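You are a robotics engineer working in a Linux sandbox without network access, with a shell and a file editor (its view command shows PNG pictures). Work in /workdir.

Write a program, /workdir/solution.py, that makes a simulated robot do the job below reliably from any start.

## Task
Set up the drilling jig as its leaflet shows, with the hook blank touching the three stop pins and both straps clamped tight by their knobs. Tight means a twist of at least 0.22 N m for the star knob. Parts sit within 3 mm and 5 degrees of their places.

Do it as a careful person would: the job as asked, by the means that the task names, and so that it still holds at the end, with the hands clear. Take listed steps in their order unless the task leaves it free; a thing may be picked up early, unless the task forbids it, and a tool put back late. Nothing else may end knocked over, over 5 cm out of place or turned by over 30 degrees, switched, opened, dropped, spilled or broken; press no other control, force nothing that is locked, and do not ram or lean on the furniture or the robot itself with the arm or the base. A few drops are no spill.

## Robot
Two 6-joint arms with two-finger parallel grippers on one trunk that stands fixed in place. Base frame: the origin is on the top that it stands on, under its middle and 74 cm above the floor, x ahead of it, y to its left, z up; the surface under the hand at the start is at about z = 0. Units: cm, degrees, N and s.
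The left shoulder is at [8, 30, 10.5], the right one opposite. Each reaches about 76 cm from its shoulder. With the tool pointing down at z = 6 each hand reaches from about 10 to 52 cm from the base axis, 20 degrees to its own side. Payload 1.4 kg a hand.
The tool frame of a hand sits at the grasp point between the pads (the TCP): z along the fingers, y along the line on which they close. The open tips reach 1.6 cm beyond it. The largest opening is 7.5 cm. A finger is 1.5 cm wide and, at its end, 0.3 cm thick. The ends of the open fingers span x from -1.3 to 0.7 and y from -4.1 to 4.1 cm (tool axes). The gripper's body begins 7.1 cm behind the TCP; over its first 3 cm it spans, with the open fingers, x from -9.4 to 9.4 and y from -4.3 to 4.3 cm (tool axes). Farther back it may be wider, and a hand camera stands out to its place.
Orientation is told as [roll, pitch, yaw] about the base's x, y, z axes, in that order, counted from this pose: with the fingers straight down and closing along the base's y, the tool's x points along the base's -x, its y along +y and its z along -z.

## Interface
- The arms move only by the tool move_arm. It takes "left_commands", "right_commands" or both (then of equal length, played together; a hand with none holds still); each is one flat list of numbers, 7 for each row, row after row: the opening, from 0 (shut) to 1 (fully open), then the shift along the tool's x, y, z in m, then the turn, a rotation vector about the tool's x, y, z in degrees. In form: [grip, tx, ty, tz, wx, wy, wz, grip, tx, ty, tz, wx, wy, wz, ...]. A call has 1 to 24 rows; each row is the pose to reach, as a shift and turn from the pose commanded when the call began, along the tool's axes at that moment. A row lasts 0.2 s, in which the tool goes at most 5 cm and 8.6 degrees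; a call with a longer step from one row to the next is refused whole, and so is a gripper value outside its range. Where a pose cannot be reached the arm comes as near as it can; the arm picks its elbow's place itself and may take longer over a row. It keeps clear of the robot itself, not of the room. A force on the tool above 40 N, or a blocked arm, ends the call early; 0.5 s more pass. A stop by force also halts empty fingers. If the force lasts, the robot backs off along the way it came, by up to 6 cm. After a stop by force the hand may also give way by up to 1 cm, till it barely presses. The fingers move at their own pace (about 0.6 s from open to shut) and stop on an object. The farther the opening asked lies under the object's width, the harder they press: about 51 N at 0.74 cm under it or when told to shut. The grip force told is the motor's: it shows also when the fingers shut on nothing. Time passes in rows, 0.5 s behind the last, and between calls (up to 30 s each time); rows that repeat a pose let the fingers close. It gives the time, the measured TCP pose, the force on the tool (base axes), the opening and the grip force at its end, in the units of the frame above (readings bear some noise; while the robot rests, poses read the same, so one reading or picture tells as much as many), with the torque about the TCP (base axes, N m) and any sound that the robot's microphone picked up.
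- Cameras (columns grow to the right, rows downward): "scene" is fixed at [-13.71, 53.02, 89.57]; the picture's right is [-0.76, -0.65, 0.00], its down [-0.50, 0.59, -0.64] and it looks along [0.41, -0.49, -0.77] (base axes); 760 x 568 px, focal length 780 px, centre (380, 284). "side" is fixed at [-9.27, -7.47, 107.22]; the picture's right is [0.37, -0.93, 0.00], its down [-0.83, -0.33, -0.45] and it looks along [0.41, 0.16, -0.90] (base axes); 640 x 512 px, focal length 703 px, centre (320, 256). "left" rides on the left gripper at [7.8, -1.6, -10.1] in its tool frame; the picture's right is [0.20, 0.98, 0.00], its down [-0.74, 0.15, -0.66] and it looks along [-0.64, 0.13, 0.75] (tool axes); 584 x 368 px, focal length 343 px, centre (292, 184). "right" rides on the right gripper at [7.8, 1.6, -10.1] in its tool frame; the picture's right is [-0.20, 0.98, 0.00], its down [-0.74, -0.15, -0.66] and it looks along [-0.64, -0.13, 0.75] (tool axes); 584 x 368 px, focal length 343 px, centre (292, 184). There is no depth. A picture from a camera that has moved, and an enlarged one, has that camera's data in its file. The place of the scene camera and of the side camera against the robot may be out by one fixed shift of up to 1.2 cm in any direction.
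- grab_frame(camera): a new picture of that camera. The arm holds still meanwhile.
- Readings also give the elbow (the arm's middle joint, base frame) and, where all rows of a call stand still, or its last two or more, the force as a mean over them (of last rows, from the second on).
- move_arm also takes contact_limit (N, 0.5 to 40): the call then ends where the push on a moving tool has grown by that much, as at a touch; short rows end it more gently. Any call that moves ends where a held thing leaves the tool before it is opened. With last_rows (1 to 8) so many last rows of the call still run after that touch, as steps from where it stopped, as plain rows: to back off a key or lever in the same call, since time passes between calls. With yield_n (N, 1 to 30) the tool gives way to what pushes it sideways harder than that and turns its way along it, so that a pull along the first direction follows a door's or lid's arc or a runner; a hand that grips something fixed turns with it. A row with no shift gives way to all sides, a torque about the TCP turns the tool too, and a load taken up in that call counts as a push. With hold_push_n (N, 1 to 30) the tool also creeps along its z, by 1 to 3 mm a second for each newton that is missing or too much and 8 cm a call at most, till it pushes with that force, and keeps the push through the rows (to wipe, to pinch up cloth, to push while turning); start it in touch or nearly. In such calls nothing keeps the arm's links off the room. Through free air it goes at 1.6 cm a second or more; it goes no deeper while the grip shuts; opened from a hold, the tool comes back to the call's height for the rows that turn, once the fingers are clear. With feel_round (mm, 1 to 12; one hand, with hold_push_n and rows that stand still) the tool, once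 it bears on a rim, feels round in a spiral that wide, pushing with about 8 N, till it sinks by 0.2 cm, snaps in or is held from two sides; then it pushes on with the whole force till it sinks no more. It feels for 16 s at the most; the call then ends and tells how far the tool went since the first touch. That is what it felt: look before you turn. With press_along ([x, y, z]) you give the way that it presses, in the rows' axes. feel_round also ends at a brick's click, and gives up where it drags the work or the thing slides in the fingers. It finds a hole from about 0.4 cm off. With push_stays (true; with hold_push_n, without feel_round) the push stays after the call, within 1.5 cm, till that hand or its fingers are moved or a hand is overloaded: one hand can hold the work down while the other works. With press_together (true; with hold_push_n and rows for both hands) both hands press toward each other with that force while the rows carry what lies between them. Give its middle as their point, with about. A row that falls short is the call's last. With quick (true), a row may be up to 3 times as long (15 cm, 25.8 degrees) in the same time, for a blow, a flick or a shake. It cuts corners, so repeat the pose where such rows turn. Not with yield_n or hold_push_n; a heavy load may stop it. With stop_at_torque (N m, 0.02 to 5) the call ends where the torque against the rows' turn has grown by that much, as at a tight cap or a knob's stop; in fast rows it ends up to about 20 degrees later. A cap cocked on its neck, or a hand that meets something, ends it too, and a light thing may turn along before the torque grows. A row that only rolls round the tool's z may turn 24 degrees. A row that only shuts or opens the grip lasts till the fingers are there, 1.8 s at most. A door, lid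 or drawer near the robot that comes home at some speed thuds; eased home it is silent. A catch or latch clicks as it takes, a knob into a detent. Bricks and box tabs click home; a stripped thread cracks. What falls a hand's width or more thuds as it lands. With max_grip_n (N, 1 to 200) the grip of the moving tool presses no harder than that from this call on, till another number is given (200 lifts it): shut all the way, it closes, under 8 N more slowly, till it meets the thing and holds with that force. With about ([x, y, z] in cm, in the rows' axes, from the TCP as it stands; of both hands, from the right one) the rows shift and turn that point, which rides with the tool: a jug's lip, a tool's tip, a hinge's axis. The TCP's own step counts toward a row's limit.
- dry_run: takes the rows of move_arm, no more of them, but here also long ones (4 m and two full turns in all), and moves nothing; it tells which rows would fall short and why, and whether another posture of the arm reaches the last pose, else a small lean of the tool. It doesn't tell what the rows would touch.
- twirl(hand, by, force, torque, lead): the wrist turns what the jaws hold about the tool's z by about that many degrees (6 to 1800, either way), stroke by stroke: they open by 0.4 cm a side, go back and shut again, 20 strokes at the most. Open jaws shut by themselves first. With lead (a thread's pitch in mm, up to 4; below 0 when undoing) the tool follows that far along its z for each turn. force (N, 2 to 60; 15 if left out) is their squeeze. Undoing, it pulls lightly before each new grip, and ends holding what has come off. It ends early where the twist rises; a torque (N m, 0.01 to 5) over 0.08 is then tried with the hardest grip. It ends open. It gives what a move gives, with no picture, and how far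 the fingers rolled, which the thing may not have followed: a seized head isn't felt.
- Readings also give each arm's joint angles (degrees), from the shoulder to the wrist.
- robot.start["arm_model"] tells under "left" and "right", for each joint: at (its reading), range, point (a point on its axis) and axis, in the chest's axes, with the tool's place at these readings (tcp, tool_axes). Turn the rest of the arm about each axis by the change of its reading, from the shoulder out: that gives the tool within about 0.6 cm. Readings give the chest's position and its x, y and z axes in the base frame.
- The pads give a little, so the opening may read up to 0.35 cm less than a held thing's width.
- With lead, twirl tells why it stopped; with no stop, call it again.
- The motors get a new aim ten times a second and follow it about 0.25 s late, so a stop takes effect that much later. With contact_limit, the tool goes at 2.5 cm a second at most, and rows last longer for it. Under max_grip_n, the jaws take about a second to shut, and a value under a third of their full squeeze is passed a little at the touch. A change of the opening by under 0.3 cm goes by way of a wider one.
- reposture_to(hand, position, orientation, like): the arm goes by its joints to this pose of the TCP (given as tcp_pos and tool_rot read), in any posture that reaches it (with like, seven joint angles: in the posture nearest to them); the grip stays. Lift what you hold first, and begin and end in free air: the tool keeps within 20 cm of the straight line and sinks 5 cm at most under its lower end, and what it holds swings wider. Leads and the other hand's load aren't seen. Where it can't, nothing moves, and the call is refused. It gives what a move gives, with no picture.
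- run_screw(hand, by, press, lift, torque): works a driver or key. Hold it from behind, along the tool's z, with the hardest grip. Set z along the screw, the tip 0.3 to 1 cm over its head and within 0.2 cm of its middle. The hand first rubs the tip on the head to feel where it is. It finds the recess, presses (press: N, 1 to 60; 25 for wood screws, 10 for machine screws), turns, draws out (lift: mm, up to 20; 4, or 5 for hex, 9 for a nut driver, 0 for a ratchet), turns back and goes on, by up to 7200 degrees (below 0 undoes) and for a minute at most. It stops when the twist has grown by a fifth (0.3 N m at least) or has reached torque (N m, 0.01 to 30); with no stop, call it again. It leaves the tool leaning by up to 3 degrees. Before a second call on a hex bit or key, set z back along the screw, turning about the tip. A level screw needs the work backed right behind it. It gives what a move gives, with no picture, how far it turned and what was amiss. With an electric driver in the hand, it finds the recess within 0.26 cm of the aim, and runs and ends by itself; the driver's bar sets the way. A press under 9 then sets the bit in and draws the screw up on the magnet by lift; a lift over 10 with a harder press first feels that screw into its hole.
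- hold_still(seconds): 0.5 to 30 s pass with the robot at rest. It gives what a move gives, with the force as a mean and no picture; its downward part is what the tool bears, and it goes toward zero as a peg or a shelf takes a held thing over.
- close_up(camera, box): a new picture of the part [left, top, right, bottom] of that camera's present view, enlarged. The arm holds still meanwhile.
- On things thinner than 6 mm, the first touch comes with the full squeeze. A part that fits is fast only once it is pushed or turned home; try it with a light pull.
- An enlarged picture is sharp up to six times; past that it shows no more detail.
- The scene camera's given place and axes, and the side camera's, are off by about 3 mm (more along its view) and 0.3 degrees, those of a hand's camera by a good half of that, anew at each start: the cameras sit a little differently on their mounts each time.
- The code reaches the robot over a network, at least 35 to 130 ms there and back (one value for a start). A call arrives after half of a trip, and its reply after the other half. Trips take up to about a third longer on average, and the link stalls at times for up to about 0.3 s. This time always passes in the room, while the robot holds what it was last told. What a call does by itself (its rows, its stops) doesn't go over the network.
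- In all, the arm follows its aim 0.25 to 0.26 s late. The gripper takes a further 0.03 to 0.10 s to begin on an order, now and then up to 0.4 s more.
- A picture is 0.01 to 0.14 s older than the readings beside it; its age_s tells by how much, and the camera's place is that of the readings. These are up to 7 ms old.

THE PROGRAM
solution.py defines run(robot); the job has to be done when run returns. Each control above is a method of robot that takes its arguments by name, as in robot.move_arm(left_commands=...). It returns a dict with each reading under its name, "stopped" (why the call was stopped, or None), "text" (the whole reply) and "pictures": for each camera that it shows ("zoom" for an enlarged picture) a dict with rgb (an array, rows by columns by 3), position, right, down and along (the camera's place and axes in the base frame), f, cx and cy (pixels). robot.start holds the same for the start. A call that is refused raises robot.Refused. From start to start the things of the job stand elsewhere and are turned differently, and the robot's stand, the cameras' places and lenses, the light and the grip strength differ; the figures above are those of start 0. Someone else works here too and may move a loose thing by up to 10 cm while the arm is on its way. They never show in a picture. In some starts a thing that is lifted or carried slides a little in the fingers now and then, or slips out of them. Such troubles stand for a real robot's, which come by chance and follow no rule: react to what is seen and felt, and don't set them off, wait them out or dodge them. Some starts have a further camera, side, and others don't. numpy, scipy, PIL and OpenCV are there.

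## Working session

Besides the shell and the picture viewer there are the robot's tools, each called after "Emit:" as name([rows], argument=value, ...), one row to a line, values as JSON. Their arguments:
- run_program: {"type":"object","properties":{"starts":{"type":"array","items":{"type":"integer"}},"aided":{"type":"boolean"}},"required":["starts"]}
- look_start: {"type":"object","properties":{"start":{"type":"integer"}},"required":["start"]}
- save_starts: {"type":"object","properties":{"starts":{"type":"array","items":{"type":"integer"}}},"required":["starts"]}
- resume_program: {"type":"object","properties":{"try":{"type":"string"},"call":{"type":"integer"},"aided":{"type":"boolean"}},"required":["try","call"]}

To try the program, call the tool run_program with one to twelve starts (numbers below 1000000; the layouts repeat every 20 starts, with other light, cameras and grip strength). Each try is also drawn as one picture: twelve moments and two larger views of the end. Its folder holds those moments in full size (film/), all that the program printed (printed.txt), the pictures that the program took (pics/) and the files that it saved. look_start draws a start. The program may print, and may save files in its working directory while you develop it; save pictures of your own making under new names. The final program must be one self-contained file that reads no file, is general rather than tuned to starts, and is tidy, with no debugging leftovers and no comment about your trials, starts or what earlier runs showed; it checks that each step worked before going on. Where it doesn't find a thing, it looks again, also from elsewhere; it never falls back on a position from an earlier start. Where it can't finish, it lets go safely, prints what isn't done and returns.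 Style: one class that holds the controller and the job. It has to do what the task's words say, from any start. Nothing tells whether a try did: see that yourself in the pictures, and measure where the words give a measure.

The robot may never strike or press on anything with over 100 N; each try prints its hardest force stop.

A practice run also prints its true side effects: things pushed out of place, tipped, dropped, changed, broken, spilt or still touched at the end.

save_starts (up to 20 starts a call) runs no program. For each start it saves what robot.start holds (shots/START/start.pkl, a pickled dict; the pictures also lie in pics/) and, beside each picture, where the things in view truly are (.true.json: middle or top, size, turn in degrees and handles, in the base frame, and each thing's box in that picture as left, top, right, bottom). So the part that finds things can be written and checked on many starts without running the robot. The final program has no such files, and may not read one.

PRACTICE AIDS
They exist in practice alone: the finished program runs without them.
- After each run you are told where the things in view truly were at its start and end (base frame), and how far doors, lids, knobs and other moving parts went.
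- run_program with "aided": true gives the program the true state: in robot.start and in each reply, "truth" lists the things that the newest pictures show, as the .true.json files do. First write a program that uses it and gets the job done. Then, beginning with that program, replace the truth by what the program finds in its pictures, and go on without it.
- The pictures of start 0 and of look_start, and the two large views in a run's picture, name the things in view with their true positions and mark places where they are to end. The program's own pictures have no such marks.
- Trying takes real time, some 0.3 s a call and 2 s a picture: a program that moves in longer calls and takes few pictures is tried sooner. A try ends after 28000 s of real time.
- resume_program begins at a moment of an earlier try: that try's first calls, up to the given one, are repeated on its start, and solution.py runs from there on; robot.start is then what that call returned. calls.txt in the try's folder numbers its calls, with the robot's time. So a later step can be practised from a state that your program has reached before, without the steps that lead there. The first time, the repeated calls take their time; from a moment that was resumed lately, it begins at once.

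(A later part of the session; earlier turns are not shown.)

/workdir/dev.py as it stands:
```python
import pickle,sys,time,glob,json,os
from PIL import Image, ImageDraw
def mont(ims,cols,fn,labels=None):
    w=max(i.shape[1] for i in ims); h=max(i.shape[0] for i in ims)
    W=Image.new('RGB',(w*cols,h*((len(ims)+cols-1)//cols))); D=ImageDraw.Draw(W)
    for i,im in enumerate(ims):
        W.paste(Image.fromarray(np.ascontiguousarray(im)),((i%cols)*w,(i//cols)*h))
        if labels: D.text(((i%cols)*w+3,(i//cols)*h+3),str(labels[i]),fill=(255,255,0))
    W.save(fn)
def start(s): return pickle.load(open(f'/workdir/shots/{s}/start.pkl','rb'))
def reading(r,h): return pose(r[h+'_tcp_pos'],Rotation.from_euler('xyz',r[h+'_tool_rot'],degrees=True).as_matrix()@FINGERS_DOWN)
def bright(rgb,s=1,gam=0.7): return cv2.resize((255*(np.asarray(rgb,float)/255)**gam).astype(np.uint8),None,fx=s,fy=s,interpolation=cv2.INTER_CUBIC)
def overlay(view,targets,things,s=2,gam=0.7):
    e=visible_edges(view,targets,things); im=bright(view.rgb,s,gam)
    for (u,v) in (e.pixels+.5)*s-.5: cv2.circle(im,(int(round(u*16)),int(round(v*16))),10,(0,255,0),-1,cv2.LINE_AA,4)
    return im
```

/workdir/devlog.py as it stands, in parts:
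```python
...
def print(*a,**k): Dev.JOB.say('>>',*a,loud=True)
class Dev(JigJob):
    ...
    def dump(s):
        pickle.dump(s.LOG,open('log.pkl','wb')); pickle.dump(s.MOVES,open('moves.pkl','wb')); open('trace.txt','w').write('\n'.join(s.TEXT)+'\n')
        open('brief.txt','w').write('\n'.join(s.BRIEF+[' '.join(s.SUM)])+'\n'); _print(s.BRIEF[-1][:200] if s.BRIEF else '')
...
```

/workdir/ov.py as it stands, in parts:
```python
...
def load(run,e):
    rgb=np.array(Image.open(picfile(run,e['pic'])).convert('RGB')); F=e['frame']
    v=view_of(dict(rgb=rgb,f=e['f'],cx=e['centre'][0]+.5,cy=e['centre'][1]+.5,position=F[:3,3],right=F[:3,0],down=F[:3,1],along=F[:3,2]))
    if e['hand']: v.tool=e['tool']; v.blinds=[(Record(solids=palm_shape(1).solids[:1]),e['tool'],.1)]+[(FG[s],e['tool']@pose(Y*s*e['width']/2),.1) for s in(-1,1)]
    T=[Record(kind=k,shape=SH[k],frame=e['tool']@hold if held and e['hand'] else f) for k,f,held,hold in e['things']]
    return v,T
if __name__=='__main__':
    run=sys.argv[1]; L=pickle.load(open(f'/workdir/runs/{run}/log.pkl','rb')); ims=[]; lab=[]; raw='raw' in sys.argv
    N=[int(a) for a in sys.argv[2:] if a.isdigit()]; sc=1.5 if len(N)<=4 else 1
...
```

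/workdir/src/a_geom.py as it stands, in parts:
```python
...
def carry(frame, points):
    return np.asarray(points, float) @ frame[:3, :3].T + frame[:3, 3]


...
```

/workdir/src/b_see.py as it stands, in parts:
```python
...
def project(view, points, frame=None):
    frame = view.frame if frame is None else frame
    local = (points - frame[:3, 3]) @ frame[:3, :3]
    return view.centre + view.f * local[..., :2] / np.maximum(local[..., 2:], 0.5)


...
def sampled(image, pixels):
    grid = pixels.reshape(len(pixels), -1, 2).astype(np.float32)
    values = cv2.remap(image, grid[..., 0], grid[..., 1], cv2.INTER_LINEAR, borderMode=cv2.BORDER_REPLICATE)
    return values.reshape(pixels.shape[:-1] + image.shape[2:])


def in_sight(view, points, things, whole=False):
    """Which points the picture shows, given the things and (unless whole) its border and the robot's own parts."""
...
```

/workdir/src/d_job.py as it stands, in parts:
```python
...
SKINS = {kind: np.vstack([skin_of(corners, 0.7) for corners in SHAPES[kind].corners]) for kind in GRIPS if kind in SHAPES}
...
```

View /workdir/tmp/a.png

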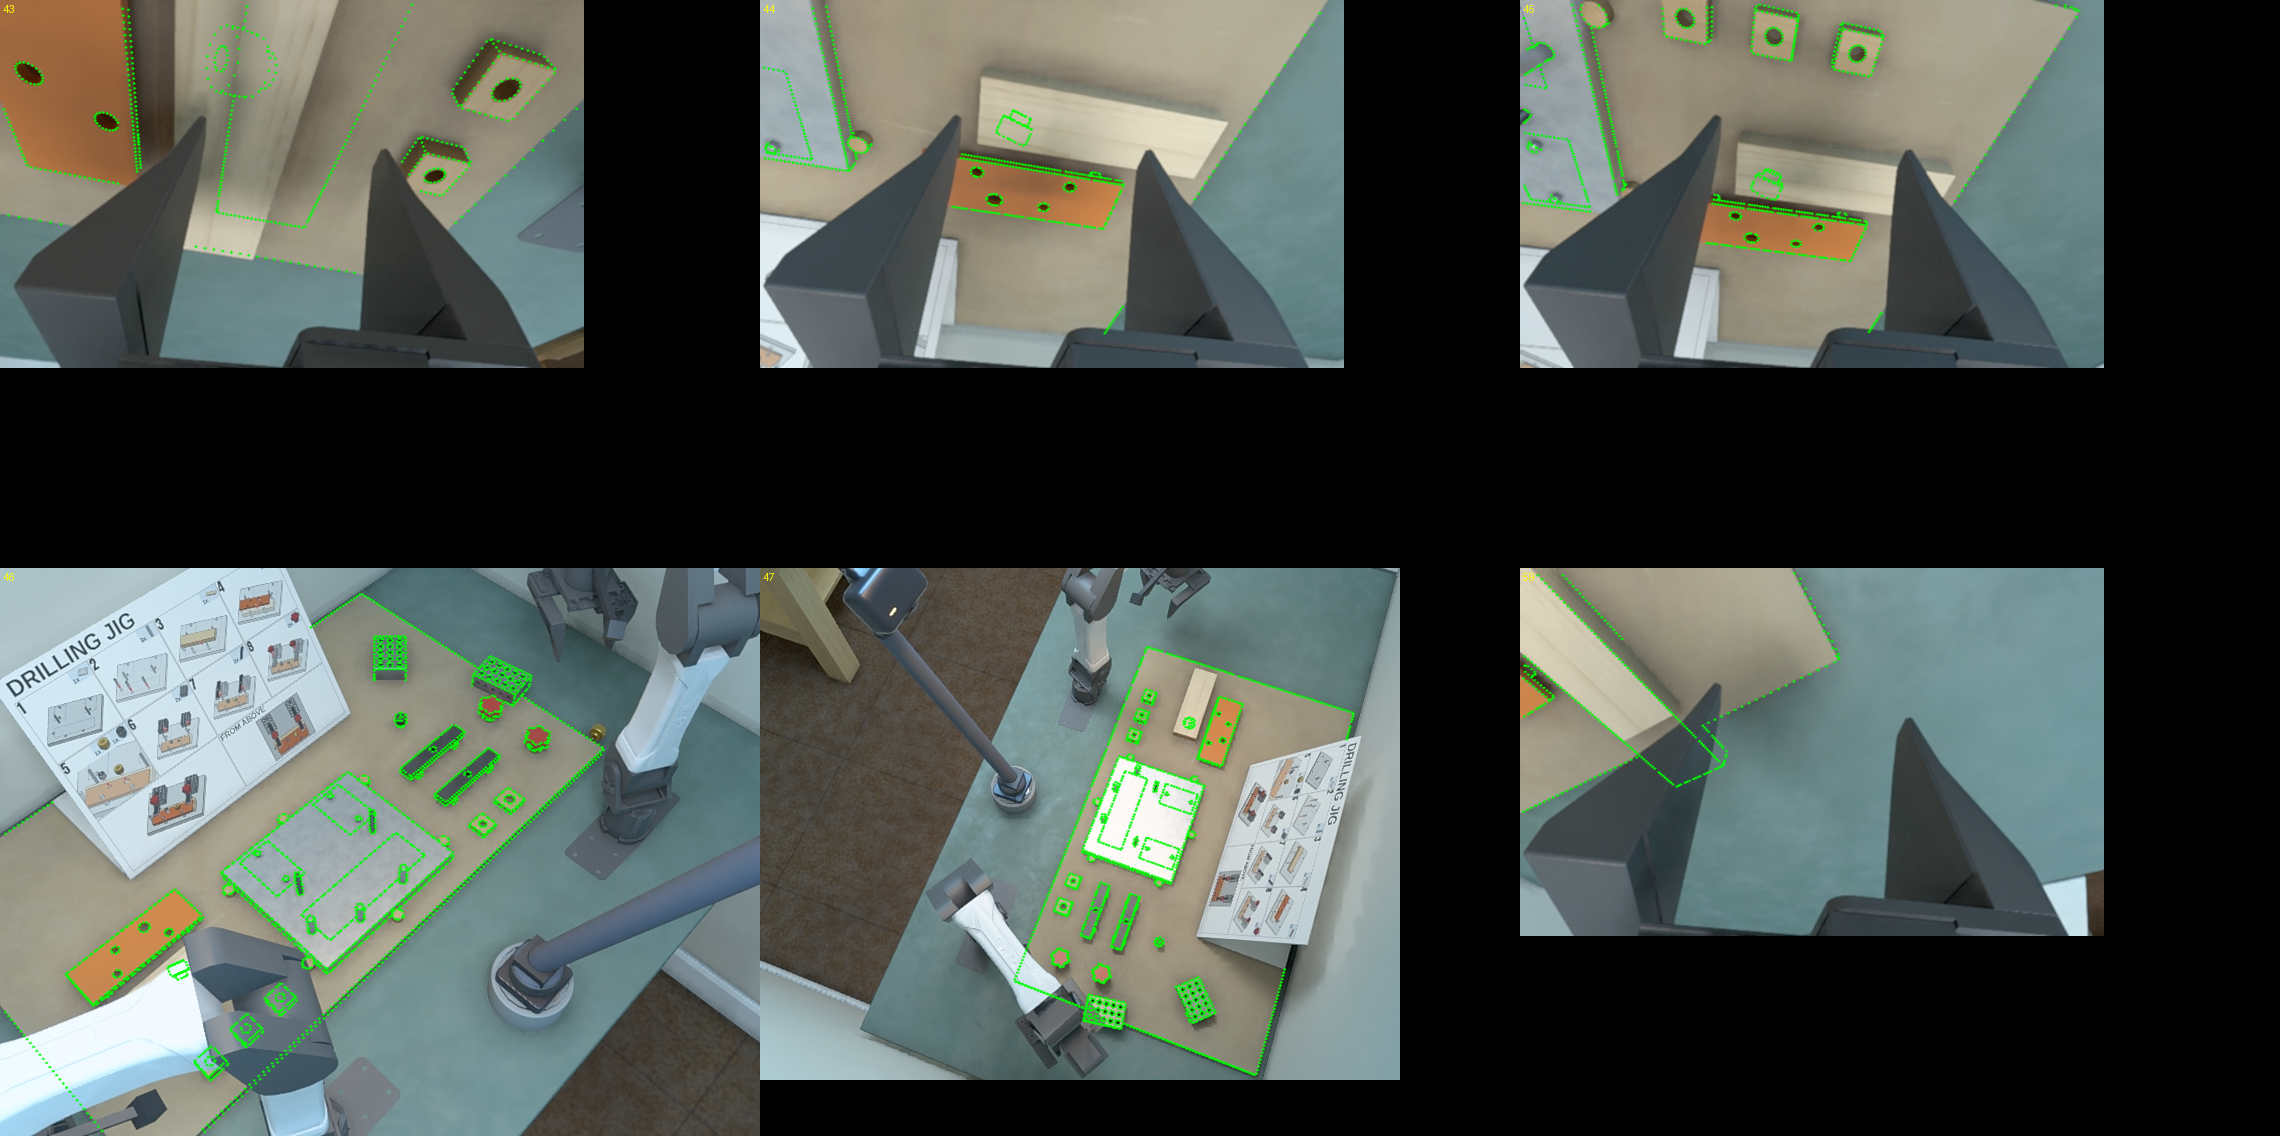

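```bash
cd /workdir && awk -F'|' '$1<=45' runs/016_start12/trace.txt | cut -c1-150; echo; awk -F'|' '$1<=38' runs/015_start12/trace.txt | grep "large" | cut -c1-150; python3 ov.py 016_start12 20 21 22 23 24 25 26 27 28
```

```text
1|1|0s board scene 0.64 [28.99 3.26] -0.03
2|2|0s board side 0.80 [29.79 3.35] -0.04
4|4|0s    look l sure 0.78/330 c3 d [0.04 -0.71 0.07 0.93 -4.27 0.10] 0.8s
6|6|0s    look r sure 0.78/43 c1 d [0.22 -0.74 0.11 -1.55 -1.07 -1.64] 0.3s
7|7|0s    register scene 0.64
8|8|0s      confirm blank 0.67 (was 0.80) [29.56 29.87 1.19] tilt 0 true[29.54 29.85] y-87 t0 z1.2
9|9|0s      confirm blank 0.47 (was 0.55) [56.24 -34.38 1.20] tilt 0 true[29.54 29.85] y-87 t0 z1.2
10|10|0s      confirm blank 0.33 (was 0.53) [55.97 -34.86 1.19] tilt 1 true[29.54 29.85] y-87 t0 z1.2
11|11|0s      confirm blank 0.45 (was 0.49) [54.55 -32.64 1.20] tilt 0 true[29.54 29.85] y-87 t0 z1.2
11|11|0s    find scene blank False
12|12|0s      confirm block 0.85 (was 0.81) [52.14 -30.32 1.18] tilt 0 true[52.14 -30.25] y44 t0 z1.2
12|12|0s    find scene block [52.14 -30.32 1.18]
13|13|0s      confirm block 0.88 (was 0.79) [35.70 -38.93 1.19] tilt 0 true[35.74 -38.85] y-81 t0 z1.2
13|13|0s    find scene block [35.70 -38.93 1.19]
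14|14|0s      confirm large bush 0.45 (was 0.58) [6.18 25.36 -0.00] tilt 0 true[18.64 -41.45] y10 t90 z-0.4
15|15|0s      confirm large bush 0.31 (was 0.50) [41.95 -21.73 1.20] tilt 0 true[18.64 -41.45] y10 t90 z-0.4
16|16|0s      confirm large bush 0.20 (was 0.42) [41.53 -21.23 1.21] tilt 0 true[18.64 -41.45] y10 t90 z-0.4
16|16|0s    find scene large bush False
17|17|0s      confirm small bush 0.80 (was 0.80) [41.63 -21.70 1.20] tilt 0 true[41.64 -21.65] y-105 t0 z1.2
17|17|0s    find scene small bush [41.63 -21.70 1.20]
18|18|0s    register side 0.81
19|19|0s      confirm blank 0.84 (was 0.86) [29.56 29.86 1.19] tilt 0 true[29.54 29.85] y-87 t0 z1.2
19|19|0s    find side blank [29.56 29.86 1.19]
20|20|0s      confirm large bush 0.47 (was 0.63) [18.71 -41.67 0.00] tilt 0 true[18.64 -41.45] y10 t90 z-0.4
21|21|0s      confirm large bush 0.20 (was 0.54) [18.47 -30.88 1.20] tilt 0 true[18.64 -41.45] y10 t90 z-0.4
22|22|0s      confirm large bush 0.17 (was 0.44) [24.15 -33.50 3.93] tilt 49 true[18.64 -41.45] y10 t90 z-0.4
22|22|0s    find side large bush False
25|23|38s    register scene 0.68
26|24|38s      confirm large bush 0.79 (was 0.79) [31.20 28.67 3.63] tilt 61 true[18.64 -41.45] y10 t90 z-0.4
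27|25|38s      confirm large bush 0.37 (was 0.54) [7.48 -42.27 1.13] tilt 90 true[18.64 -41.45] y10 t90 z-0.4
28|26|38s      confirm large bush 0.36 (was 0.51) [35.47 27.90 2.33] tilt 91 true[18.64 -41.45] y10 t90 z-0.4
29|27|38s      confirm large bush 0.26 (was 0.51) [7.26 -41.17 1.13] tilt 90 true[18.64 -41.45] y10 t90 z-0.4
29|27|38s    find scene large bush [31.20 28.67 3.63]
29|27|38s == pin
29|27|38s   plan pin left lean 0 final cost 0.1 [21.04 21.85 1.20] 0.2s
31|27|67s    raised 1.5
32|28|67s    look l sure 0.64/1037 c1 d [0.04 -0.17 0.30 0.11 -0.40 0.07] pin 0.67/27 [0.01 0.03 0.00 0.00 -0.03 0.00] 0.6s
34|29|70s    look l sure 0.61/783 c3 d [-0.20 0.10 0.03 -0.05 0.04 -0.10] pin 0.83/38 [-0.03 -0.02 0.00 0.06 -0.06 0.00] 0.8s
38|30|75s    look l sure 0.64/914 c3 d [0.04 -0.10 0.05 -0.02 -0.21 -0.13] 0.8s
38|30|75s    held pin 0.80 d [0.02 0.00 0.01 -0.09 0.11 0.00] w 0.87 true[21.04 21.85] y-90 t0 z3.7 [20.98 21.86 3.67]
40|31|80s    look l sure 0.77/542 c4 d [0.00 0.09 -0.27 0.58 -0.00 0.11] 0.1s
40|31|80s    held pin 0.73 d [-0.00 -0.00 -0.00 0.00 -0.00 0.00] w 0.87 true[21.64 -0.35] y-120 t1 z3.9 [21.57 -0.23 3.86]
41|31|83s      peck aim [0.00 0.00 1.15] at [0.13 -0.18 1.21 -0.29 -0.38 0.12] F [ 1.2 -1.7  4.8]
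42|31|85s      peck aim [-0.08 0.11 1.18] at [0.03 0.02 0.72 0.19 -0.45 0.02] F [ 0.6 -0.6  1.9]
43|31|86s      lowered pin [0.10 0.04 0.08 0.20 -0.09 0.32] F [-1.4 -0.4  1.9]

14|14|0s      confirm large bush 0.45 (was 0.59) [6.17 25.36 -0.00] tilt 0 true[18.64 -41.45] y10 t90 z-0.4
15|15|0s      confirm large bush 0.31 (was 0.50) [41.94 -21.73 1.20] tilt 0 true[18.64 -41.45] y10 t90 z-0.4
16|16|0s      confirm large bush 0.21 (was 0.42) [41.55 -21.25 1.21] tilt 0 true[18.64 -41.45] y10 t90 z-0.4
16|16|0s    find scene large bush False
20|20|0s      confirm large bush 0.45 (was 0.63) [18.69 -41.67 0.00] tilt 0 true[18.64 -41.45] y10 t90 z-0.4
21|21|0s      confirm large bush 0.20 (was 0.55) [18.46 -30.87 1.20] tilt 0 true[18.64 -41.45] y10 t90 z-0.4
22|22|0s      confirm large bush 0.20 (was 0.42) [24.11 -33.55 3.96] tilt 48 true[18.64 -41.45] y10 t90 z-0.4
22|22|0s    find side large bush False
26|24|34s      confirm large bush 0.36 (was 0.50) [35.48 27.92 2.33] tilt 91 true[18.64 -41.45] y10 t90 z-0.4
27|25|34s      confirm large bush 0.25 (was 0.45) [7.28 -41.34 1.13] tilt 90 true[18.64 -41.45] y10 t90 z-0.4
28|26|34s      confirm large bush 0.25 (was 0.45) [21.61 44.78 1.20] tilt 0 true[18.64 -41.45] y10 t90 z-0.4
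29|27|34s      confirm large bush 0.29 (was 0.45) [21.85 44.82 3.10] tilt 180 true[18.64 -41.45] y10 t90 z-0.4
29|27|34s    find scene large bush False
31|29|34s      confirm large bush 0.18 (was 0.54) [54.15 -34.77 1.23] tilt 0 true[18.64 -41.45] y10 t90 z-0.4
32|30|34s      confirm large bush 0.29 (was 0.51) [8.79 58.59 1.13] tilt 91 true[18.64 -41.45] y10 t90 z-0.4
33|31|34s      confirm large bush 0.32 (was 0.50) [33.81 -25.90 5.02] tilt 180 true[18.64 -41.45] y10 t90 z-0.4
34|32|34s      confirm large bush 0.34 (was 0.49) [34.39 -26.82 4.38] tilt 135 true[18.64 -41.45] y10 t90 z-0.4
34|32|34s    find side large bush False
37|34|60s      confirm large bush 0.81 (was 0.84) [18.37 -40.58 1.13] tilt 90 true[18.64 -41.45] y10 t90 z-0.4
37|34|60s    find right large bush [18.37 -40.58 1.13]
37|34|60s   found right large bush [18.37 -40.58 1.13] tilt 90 true[18.64 -41.45] y10 t90 z-0.4
```

```bash
cd /workdir && cat > t23.py <<'E'
import sys; a=sys.argv[1:]; sys.argv=sys.argv[:1]
exec(open('ov.py').read().split("if __name__")[0])
run=a[0]; L=pickle.load(open(f'/workdir/runs/{run}/log.pkl','rb')); ims=[]
for n in a[1:]:
    e=[e for e in L if e['pic']==int(n)][-1]; v,T=load(run,e); ims+=[bright(v.rgb.astype(np.uint8),.8),overlay(v,T[-1:],T,.8)]
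mont(ims,4 if len(ims)>4 else 2,'/workdir/tmp/a.png',np.repeat(a[1:],2))
E
python3 t23.py 016_start12 24 20
```

```text
Traceback (most recent call last):
  File "/workdir/t23.py", line 6, in <module>
    mont(ims,4 if len(ims)>4 else 2,'/workdir/tmp/a.png',np.repeat(a[1:],2))
    ~~~~^^^^^^^^^^^^^^^^^^^^^^^^^^^^^^^^^^^^^^^^^^^^^^^^^^^^^^^^^^^^^^^^^^^^
  File "<string>", line 1933, in mont
ValueError: The truth value of an array with more than one element is ambiguous. Use a.any() or a.all()
```

View /workdir/tmp/a.png

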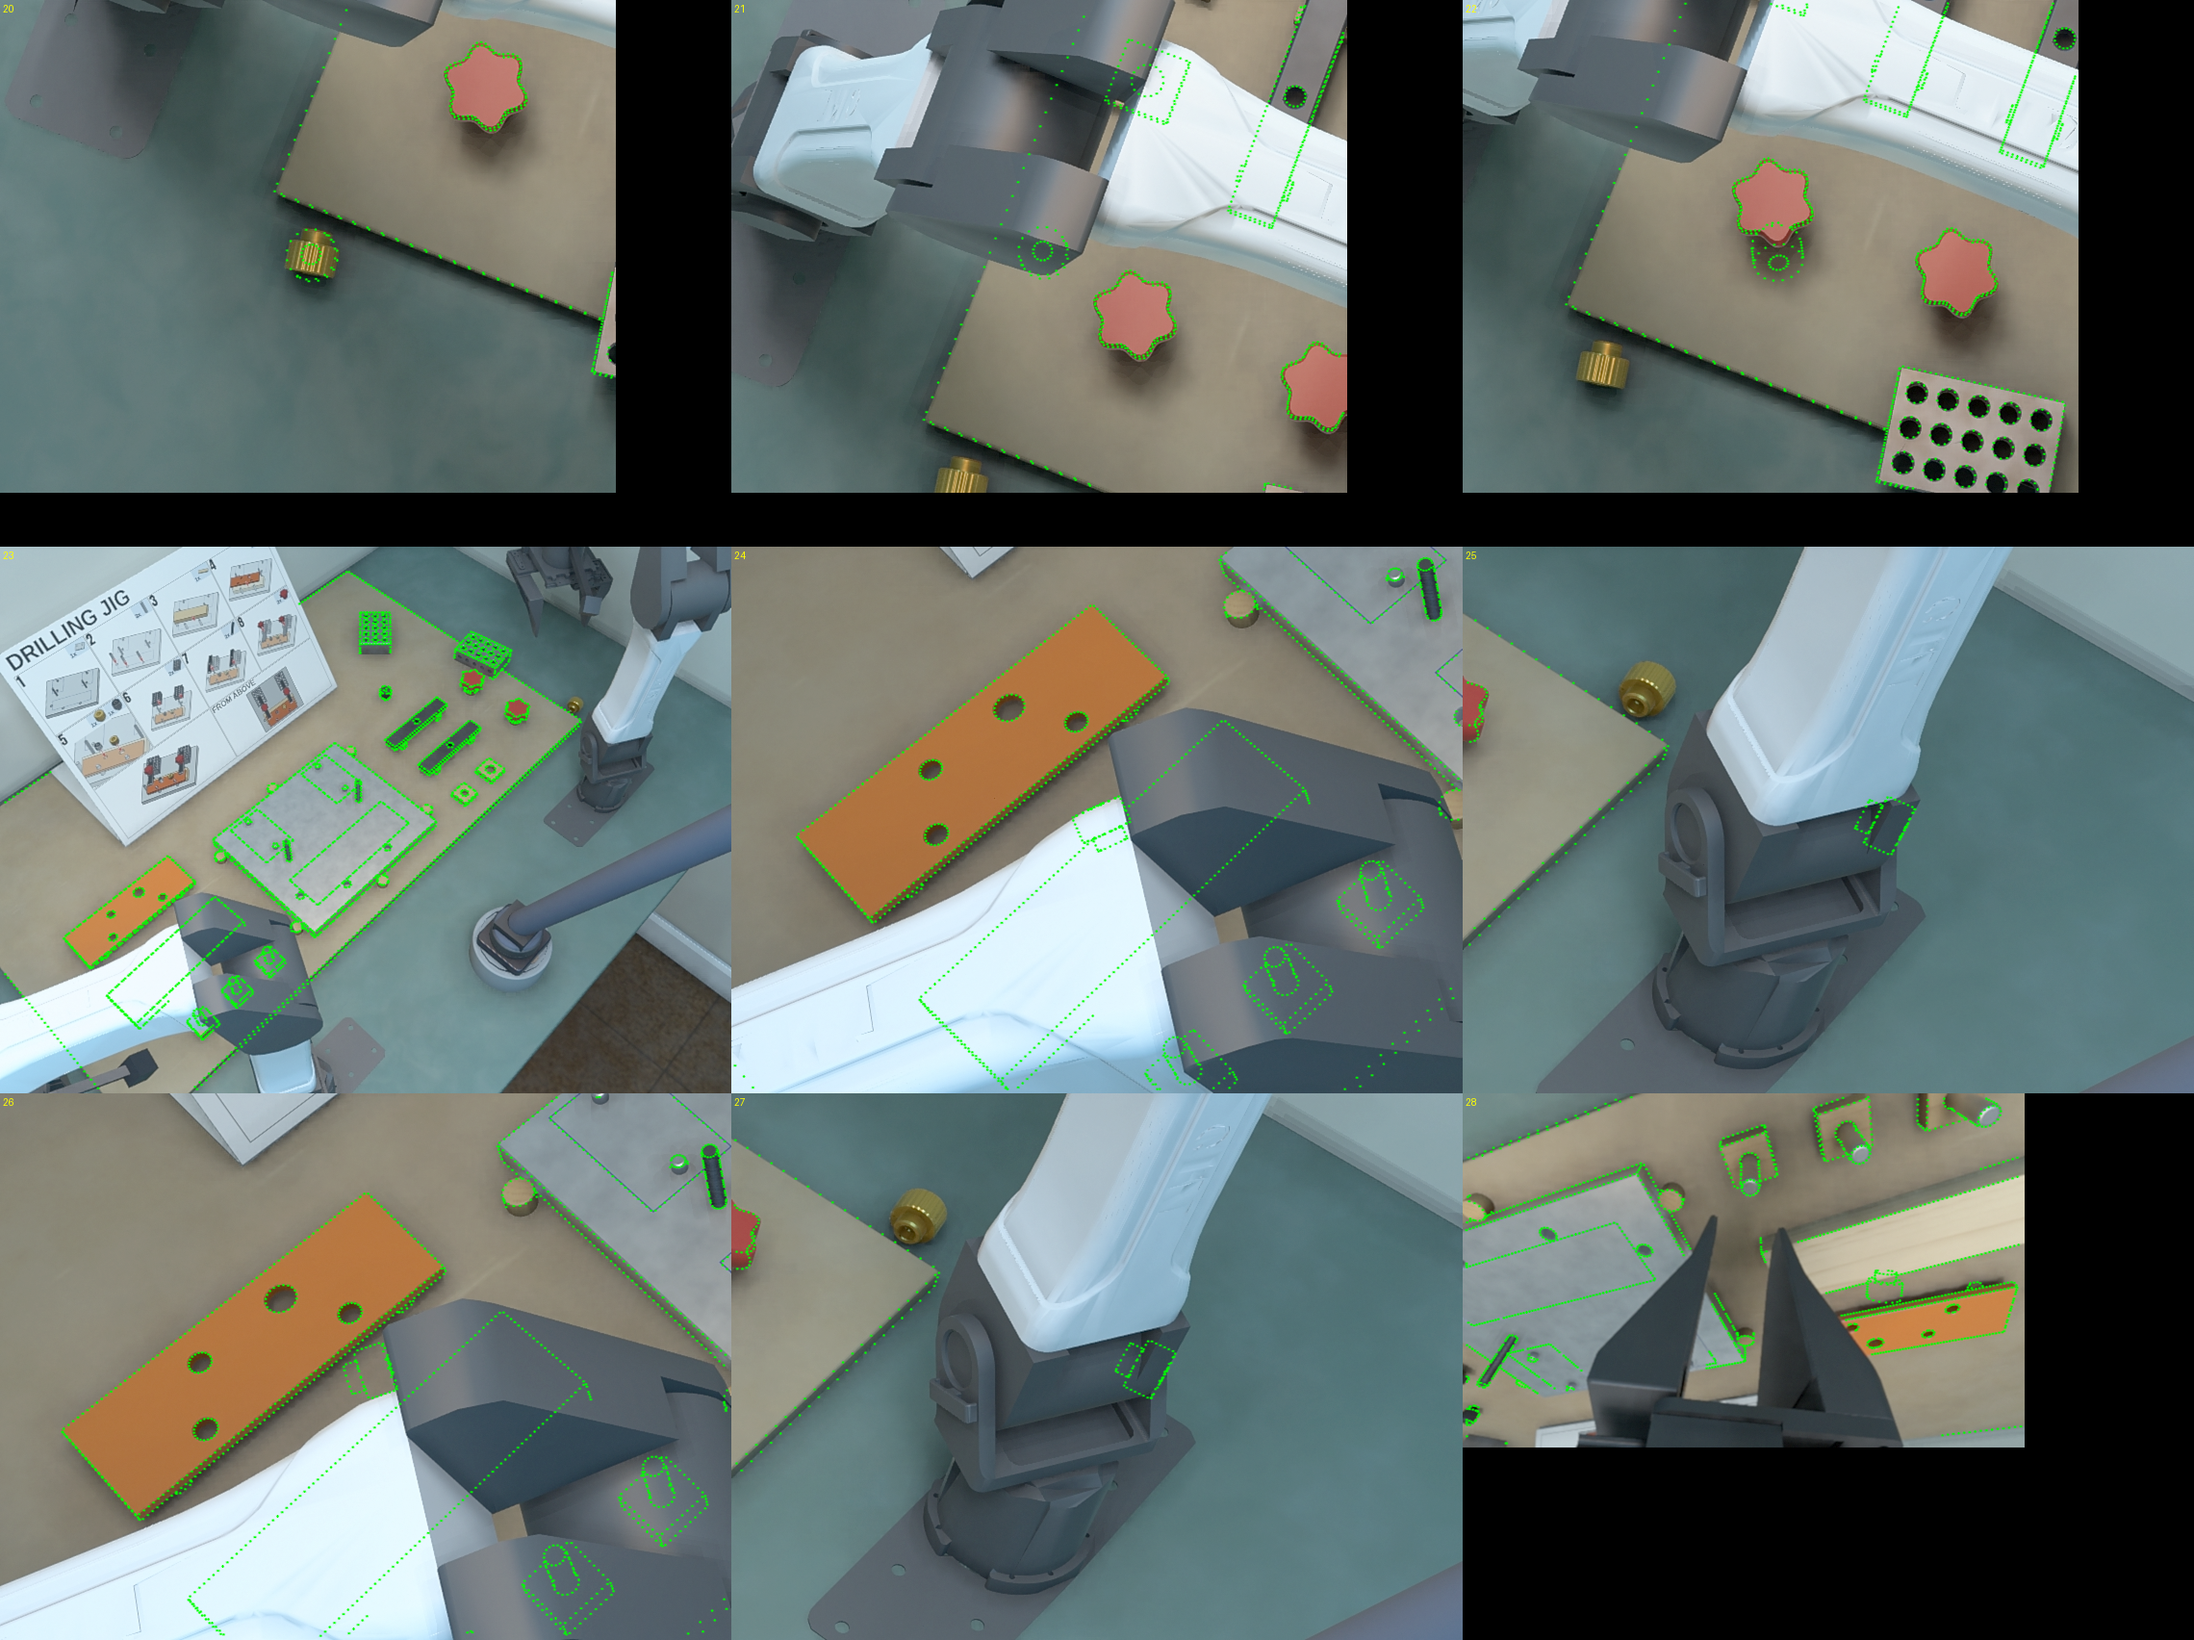

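```bash
cd /workdir && sed -i 's/np.repeat(a\[1:\],2)/list(np.repeat(a[1:],2))/' t23.py && cat > t24.py <<'E'
import sys; sys.argv=sys.argv[:1]
exec(open('ov.py').read().split("if __name__")[0])
R={}
for run in sorted(glob.glob('/workdir/runs/01[0156]_*')):
  run=os.path.basename(run)
  try: L=pickle.load(open(f'/workdir/runs/{run}/log.pkl','rb'))
  except Exception: continue
  E=[e for e in L if e['tag']=='look'][2::7]+[e for e in L if e['tag']=='confirm' and not e['hand']][:8]
  for e in E:
    v,T=load(run,e)
    if e['tag']=='confirm':
      p=T[-1]; tr=[t for t in e['truth'] or [] if t['name'].endswith(p.kind.split()[-1]) and (p.kind.split()[0] in t['name'])]
      if not any(np.linalg.norm(np.array(t['centre'][:2])-p.frame[:2,3])<1.6 for t in tr): continue
      C=[p]
    else: C=T[2:]
    for p in C:
      if np.linalg.norm(p.frame[:3,3]-v.frame[:3,3])>35 and e['hand']: continue
      S=carry(p.frame,SKINS[p.kind]); S=S.mean(0)+(S-S.mean(0))*.8; ok=in_sight(v,S,[t for t in T if t is not p])
      if ok.mean()<.6: continue
      t=np.median(sampled(v.tones,project(v,S[ok])[:,None])[:,0],axis=0); m=np.median(v.tones[::8,::8].reshape(-1,4),axis=0)
      R.setdefault((p.kind,bool(e['hand'])),[]).append([t[0]-m[0],t[1]-t[2],t[2]-t[3],m[1]-m[2],m[2]-m[3]])
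pickle.dump(R,open('tmp/col.pkl','wb'))
for k in sorted(R):
    a=np.array(R[k]); print(k,len(a),*['%s%s'%(n,np.percentile(a[:,i],[1,10,50,90,99]).round(2)) for i,n in enumerate(['grey','r-g','g-b'])])
a=np.vstack([np.array(v) for v in R.values()]); print(np.percentile(a[:,3:],[1,10,50,90,99],axis=0).round(2).T)
E
python3 t24.py
```

```text
('blank', False) 37 grey[0.27 0.34 0.44 0.5  0.52] r-g[-0.01 -0.    0.05  0.09  0.11] g-b[0.13 0.13 0.17 0.2  0.21]
('blank', True) 45 grey[-0.02  0.15  0.28  0.5   0.53] r-g[0.01 0.03 0.06 0.12 0.13] g-b[0.14 0.16 0.19 0.24 0.27]
('block', False) 51 grey[-0.35 -0.3  -0.18  0.22  0.27] r-g[-0.21 -0.18 -0.11 -0.02  0.13] g-b[-0.11 -0.1  -0.07 -0.03  0.05]
('block', True) 106 grey[-0.54 -0.35 -0.23  0.    0.16] r-g[-0.17 -0.15 -0.1  -0.05 -0.02] g-b[-0.12 -0.1  -0.07 -0.03 -0.01]
('knob', False) 1 grey[-0.06 -0.06 -0.06 -0.06 -0.06] r-g[0.73 0.73 0.73 0.73 0.73] g-b[0.01 0.01 0.01 0.01 0.01]
('knob', True) 110 grey[-0.93 -0.77 -0.46 -0.14  0.08] r-g[0.61 0.67 0.9  1.08 1.16] g-b[-0.05 -0.    0.06  0.11  0.15]
('large bush', False) 24 grey[-0.51 -0.51 -0.3  -0.05  0.08] r-g[-0.01  0.    0.2   0.29  0.32] g-b[0.3  0.72 0.82 0.92 0.94]
('large bush', True) 66 grey[-0.75 -0.53 -0.21  0.3   0.51] r-g[-0.01  0.03  0.18  0.42  0.78] g-b[0.15 0.28 0.73 0.86 1.18]
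('pin', False) 2 grey[-0.27 -0.27 -0.27 -0.26 -0.26] r-g[-0.12 -0.1  -0.03  0.04  0.05] g-b[-0.06 -0.03  0.07  0.18  0.21]
('pin', True) 196 grey[-0.41 -0.35 -0.23 -0.03  0.09] r-g[-0.19 -0.12 -0.    0.09  0.12] g-b[-0.14 -0.08  0.06  0.17  0.22]
('small bush', False) 27 grey[-0.95 -0.92 -0.77 -0.38 -0.33] r-g[-0.14 -0.13 -0.07 -0.03 -0.  ] g-b[-0.08 -0.07 -0.05 -0.01  0.01]
('small bush', True) 75 grey[-1.19 -1.06 -0.91 -0.45  0.06] r-g[-0.24 -0.13  0.04  0.17  0.29] g-b[-0.18 -0.08 -0.02  0.04  0.11]
('strap', True) 126 grey[-0.92 -0.8  -0.6  -0.32  0.19] r-g[-0.22 -0.13 -0.09 -0.04  0.02] g-b[-0.13 -0.09 -0.06 -0.02  0.  ]
('template', True) 68 grey[-0.42 -0.38 -0.16  0.03  0.27] r-g[0.4  0.55 0.6  0.66 0.7 ] g-b[0.16 0.5  0.65 0.72 0.78]
[[-0.27 -0.17 -0.04  0.06  0.12]
 [-0.06 -0.04  0.02  0.17  0.23]]
```

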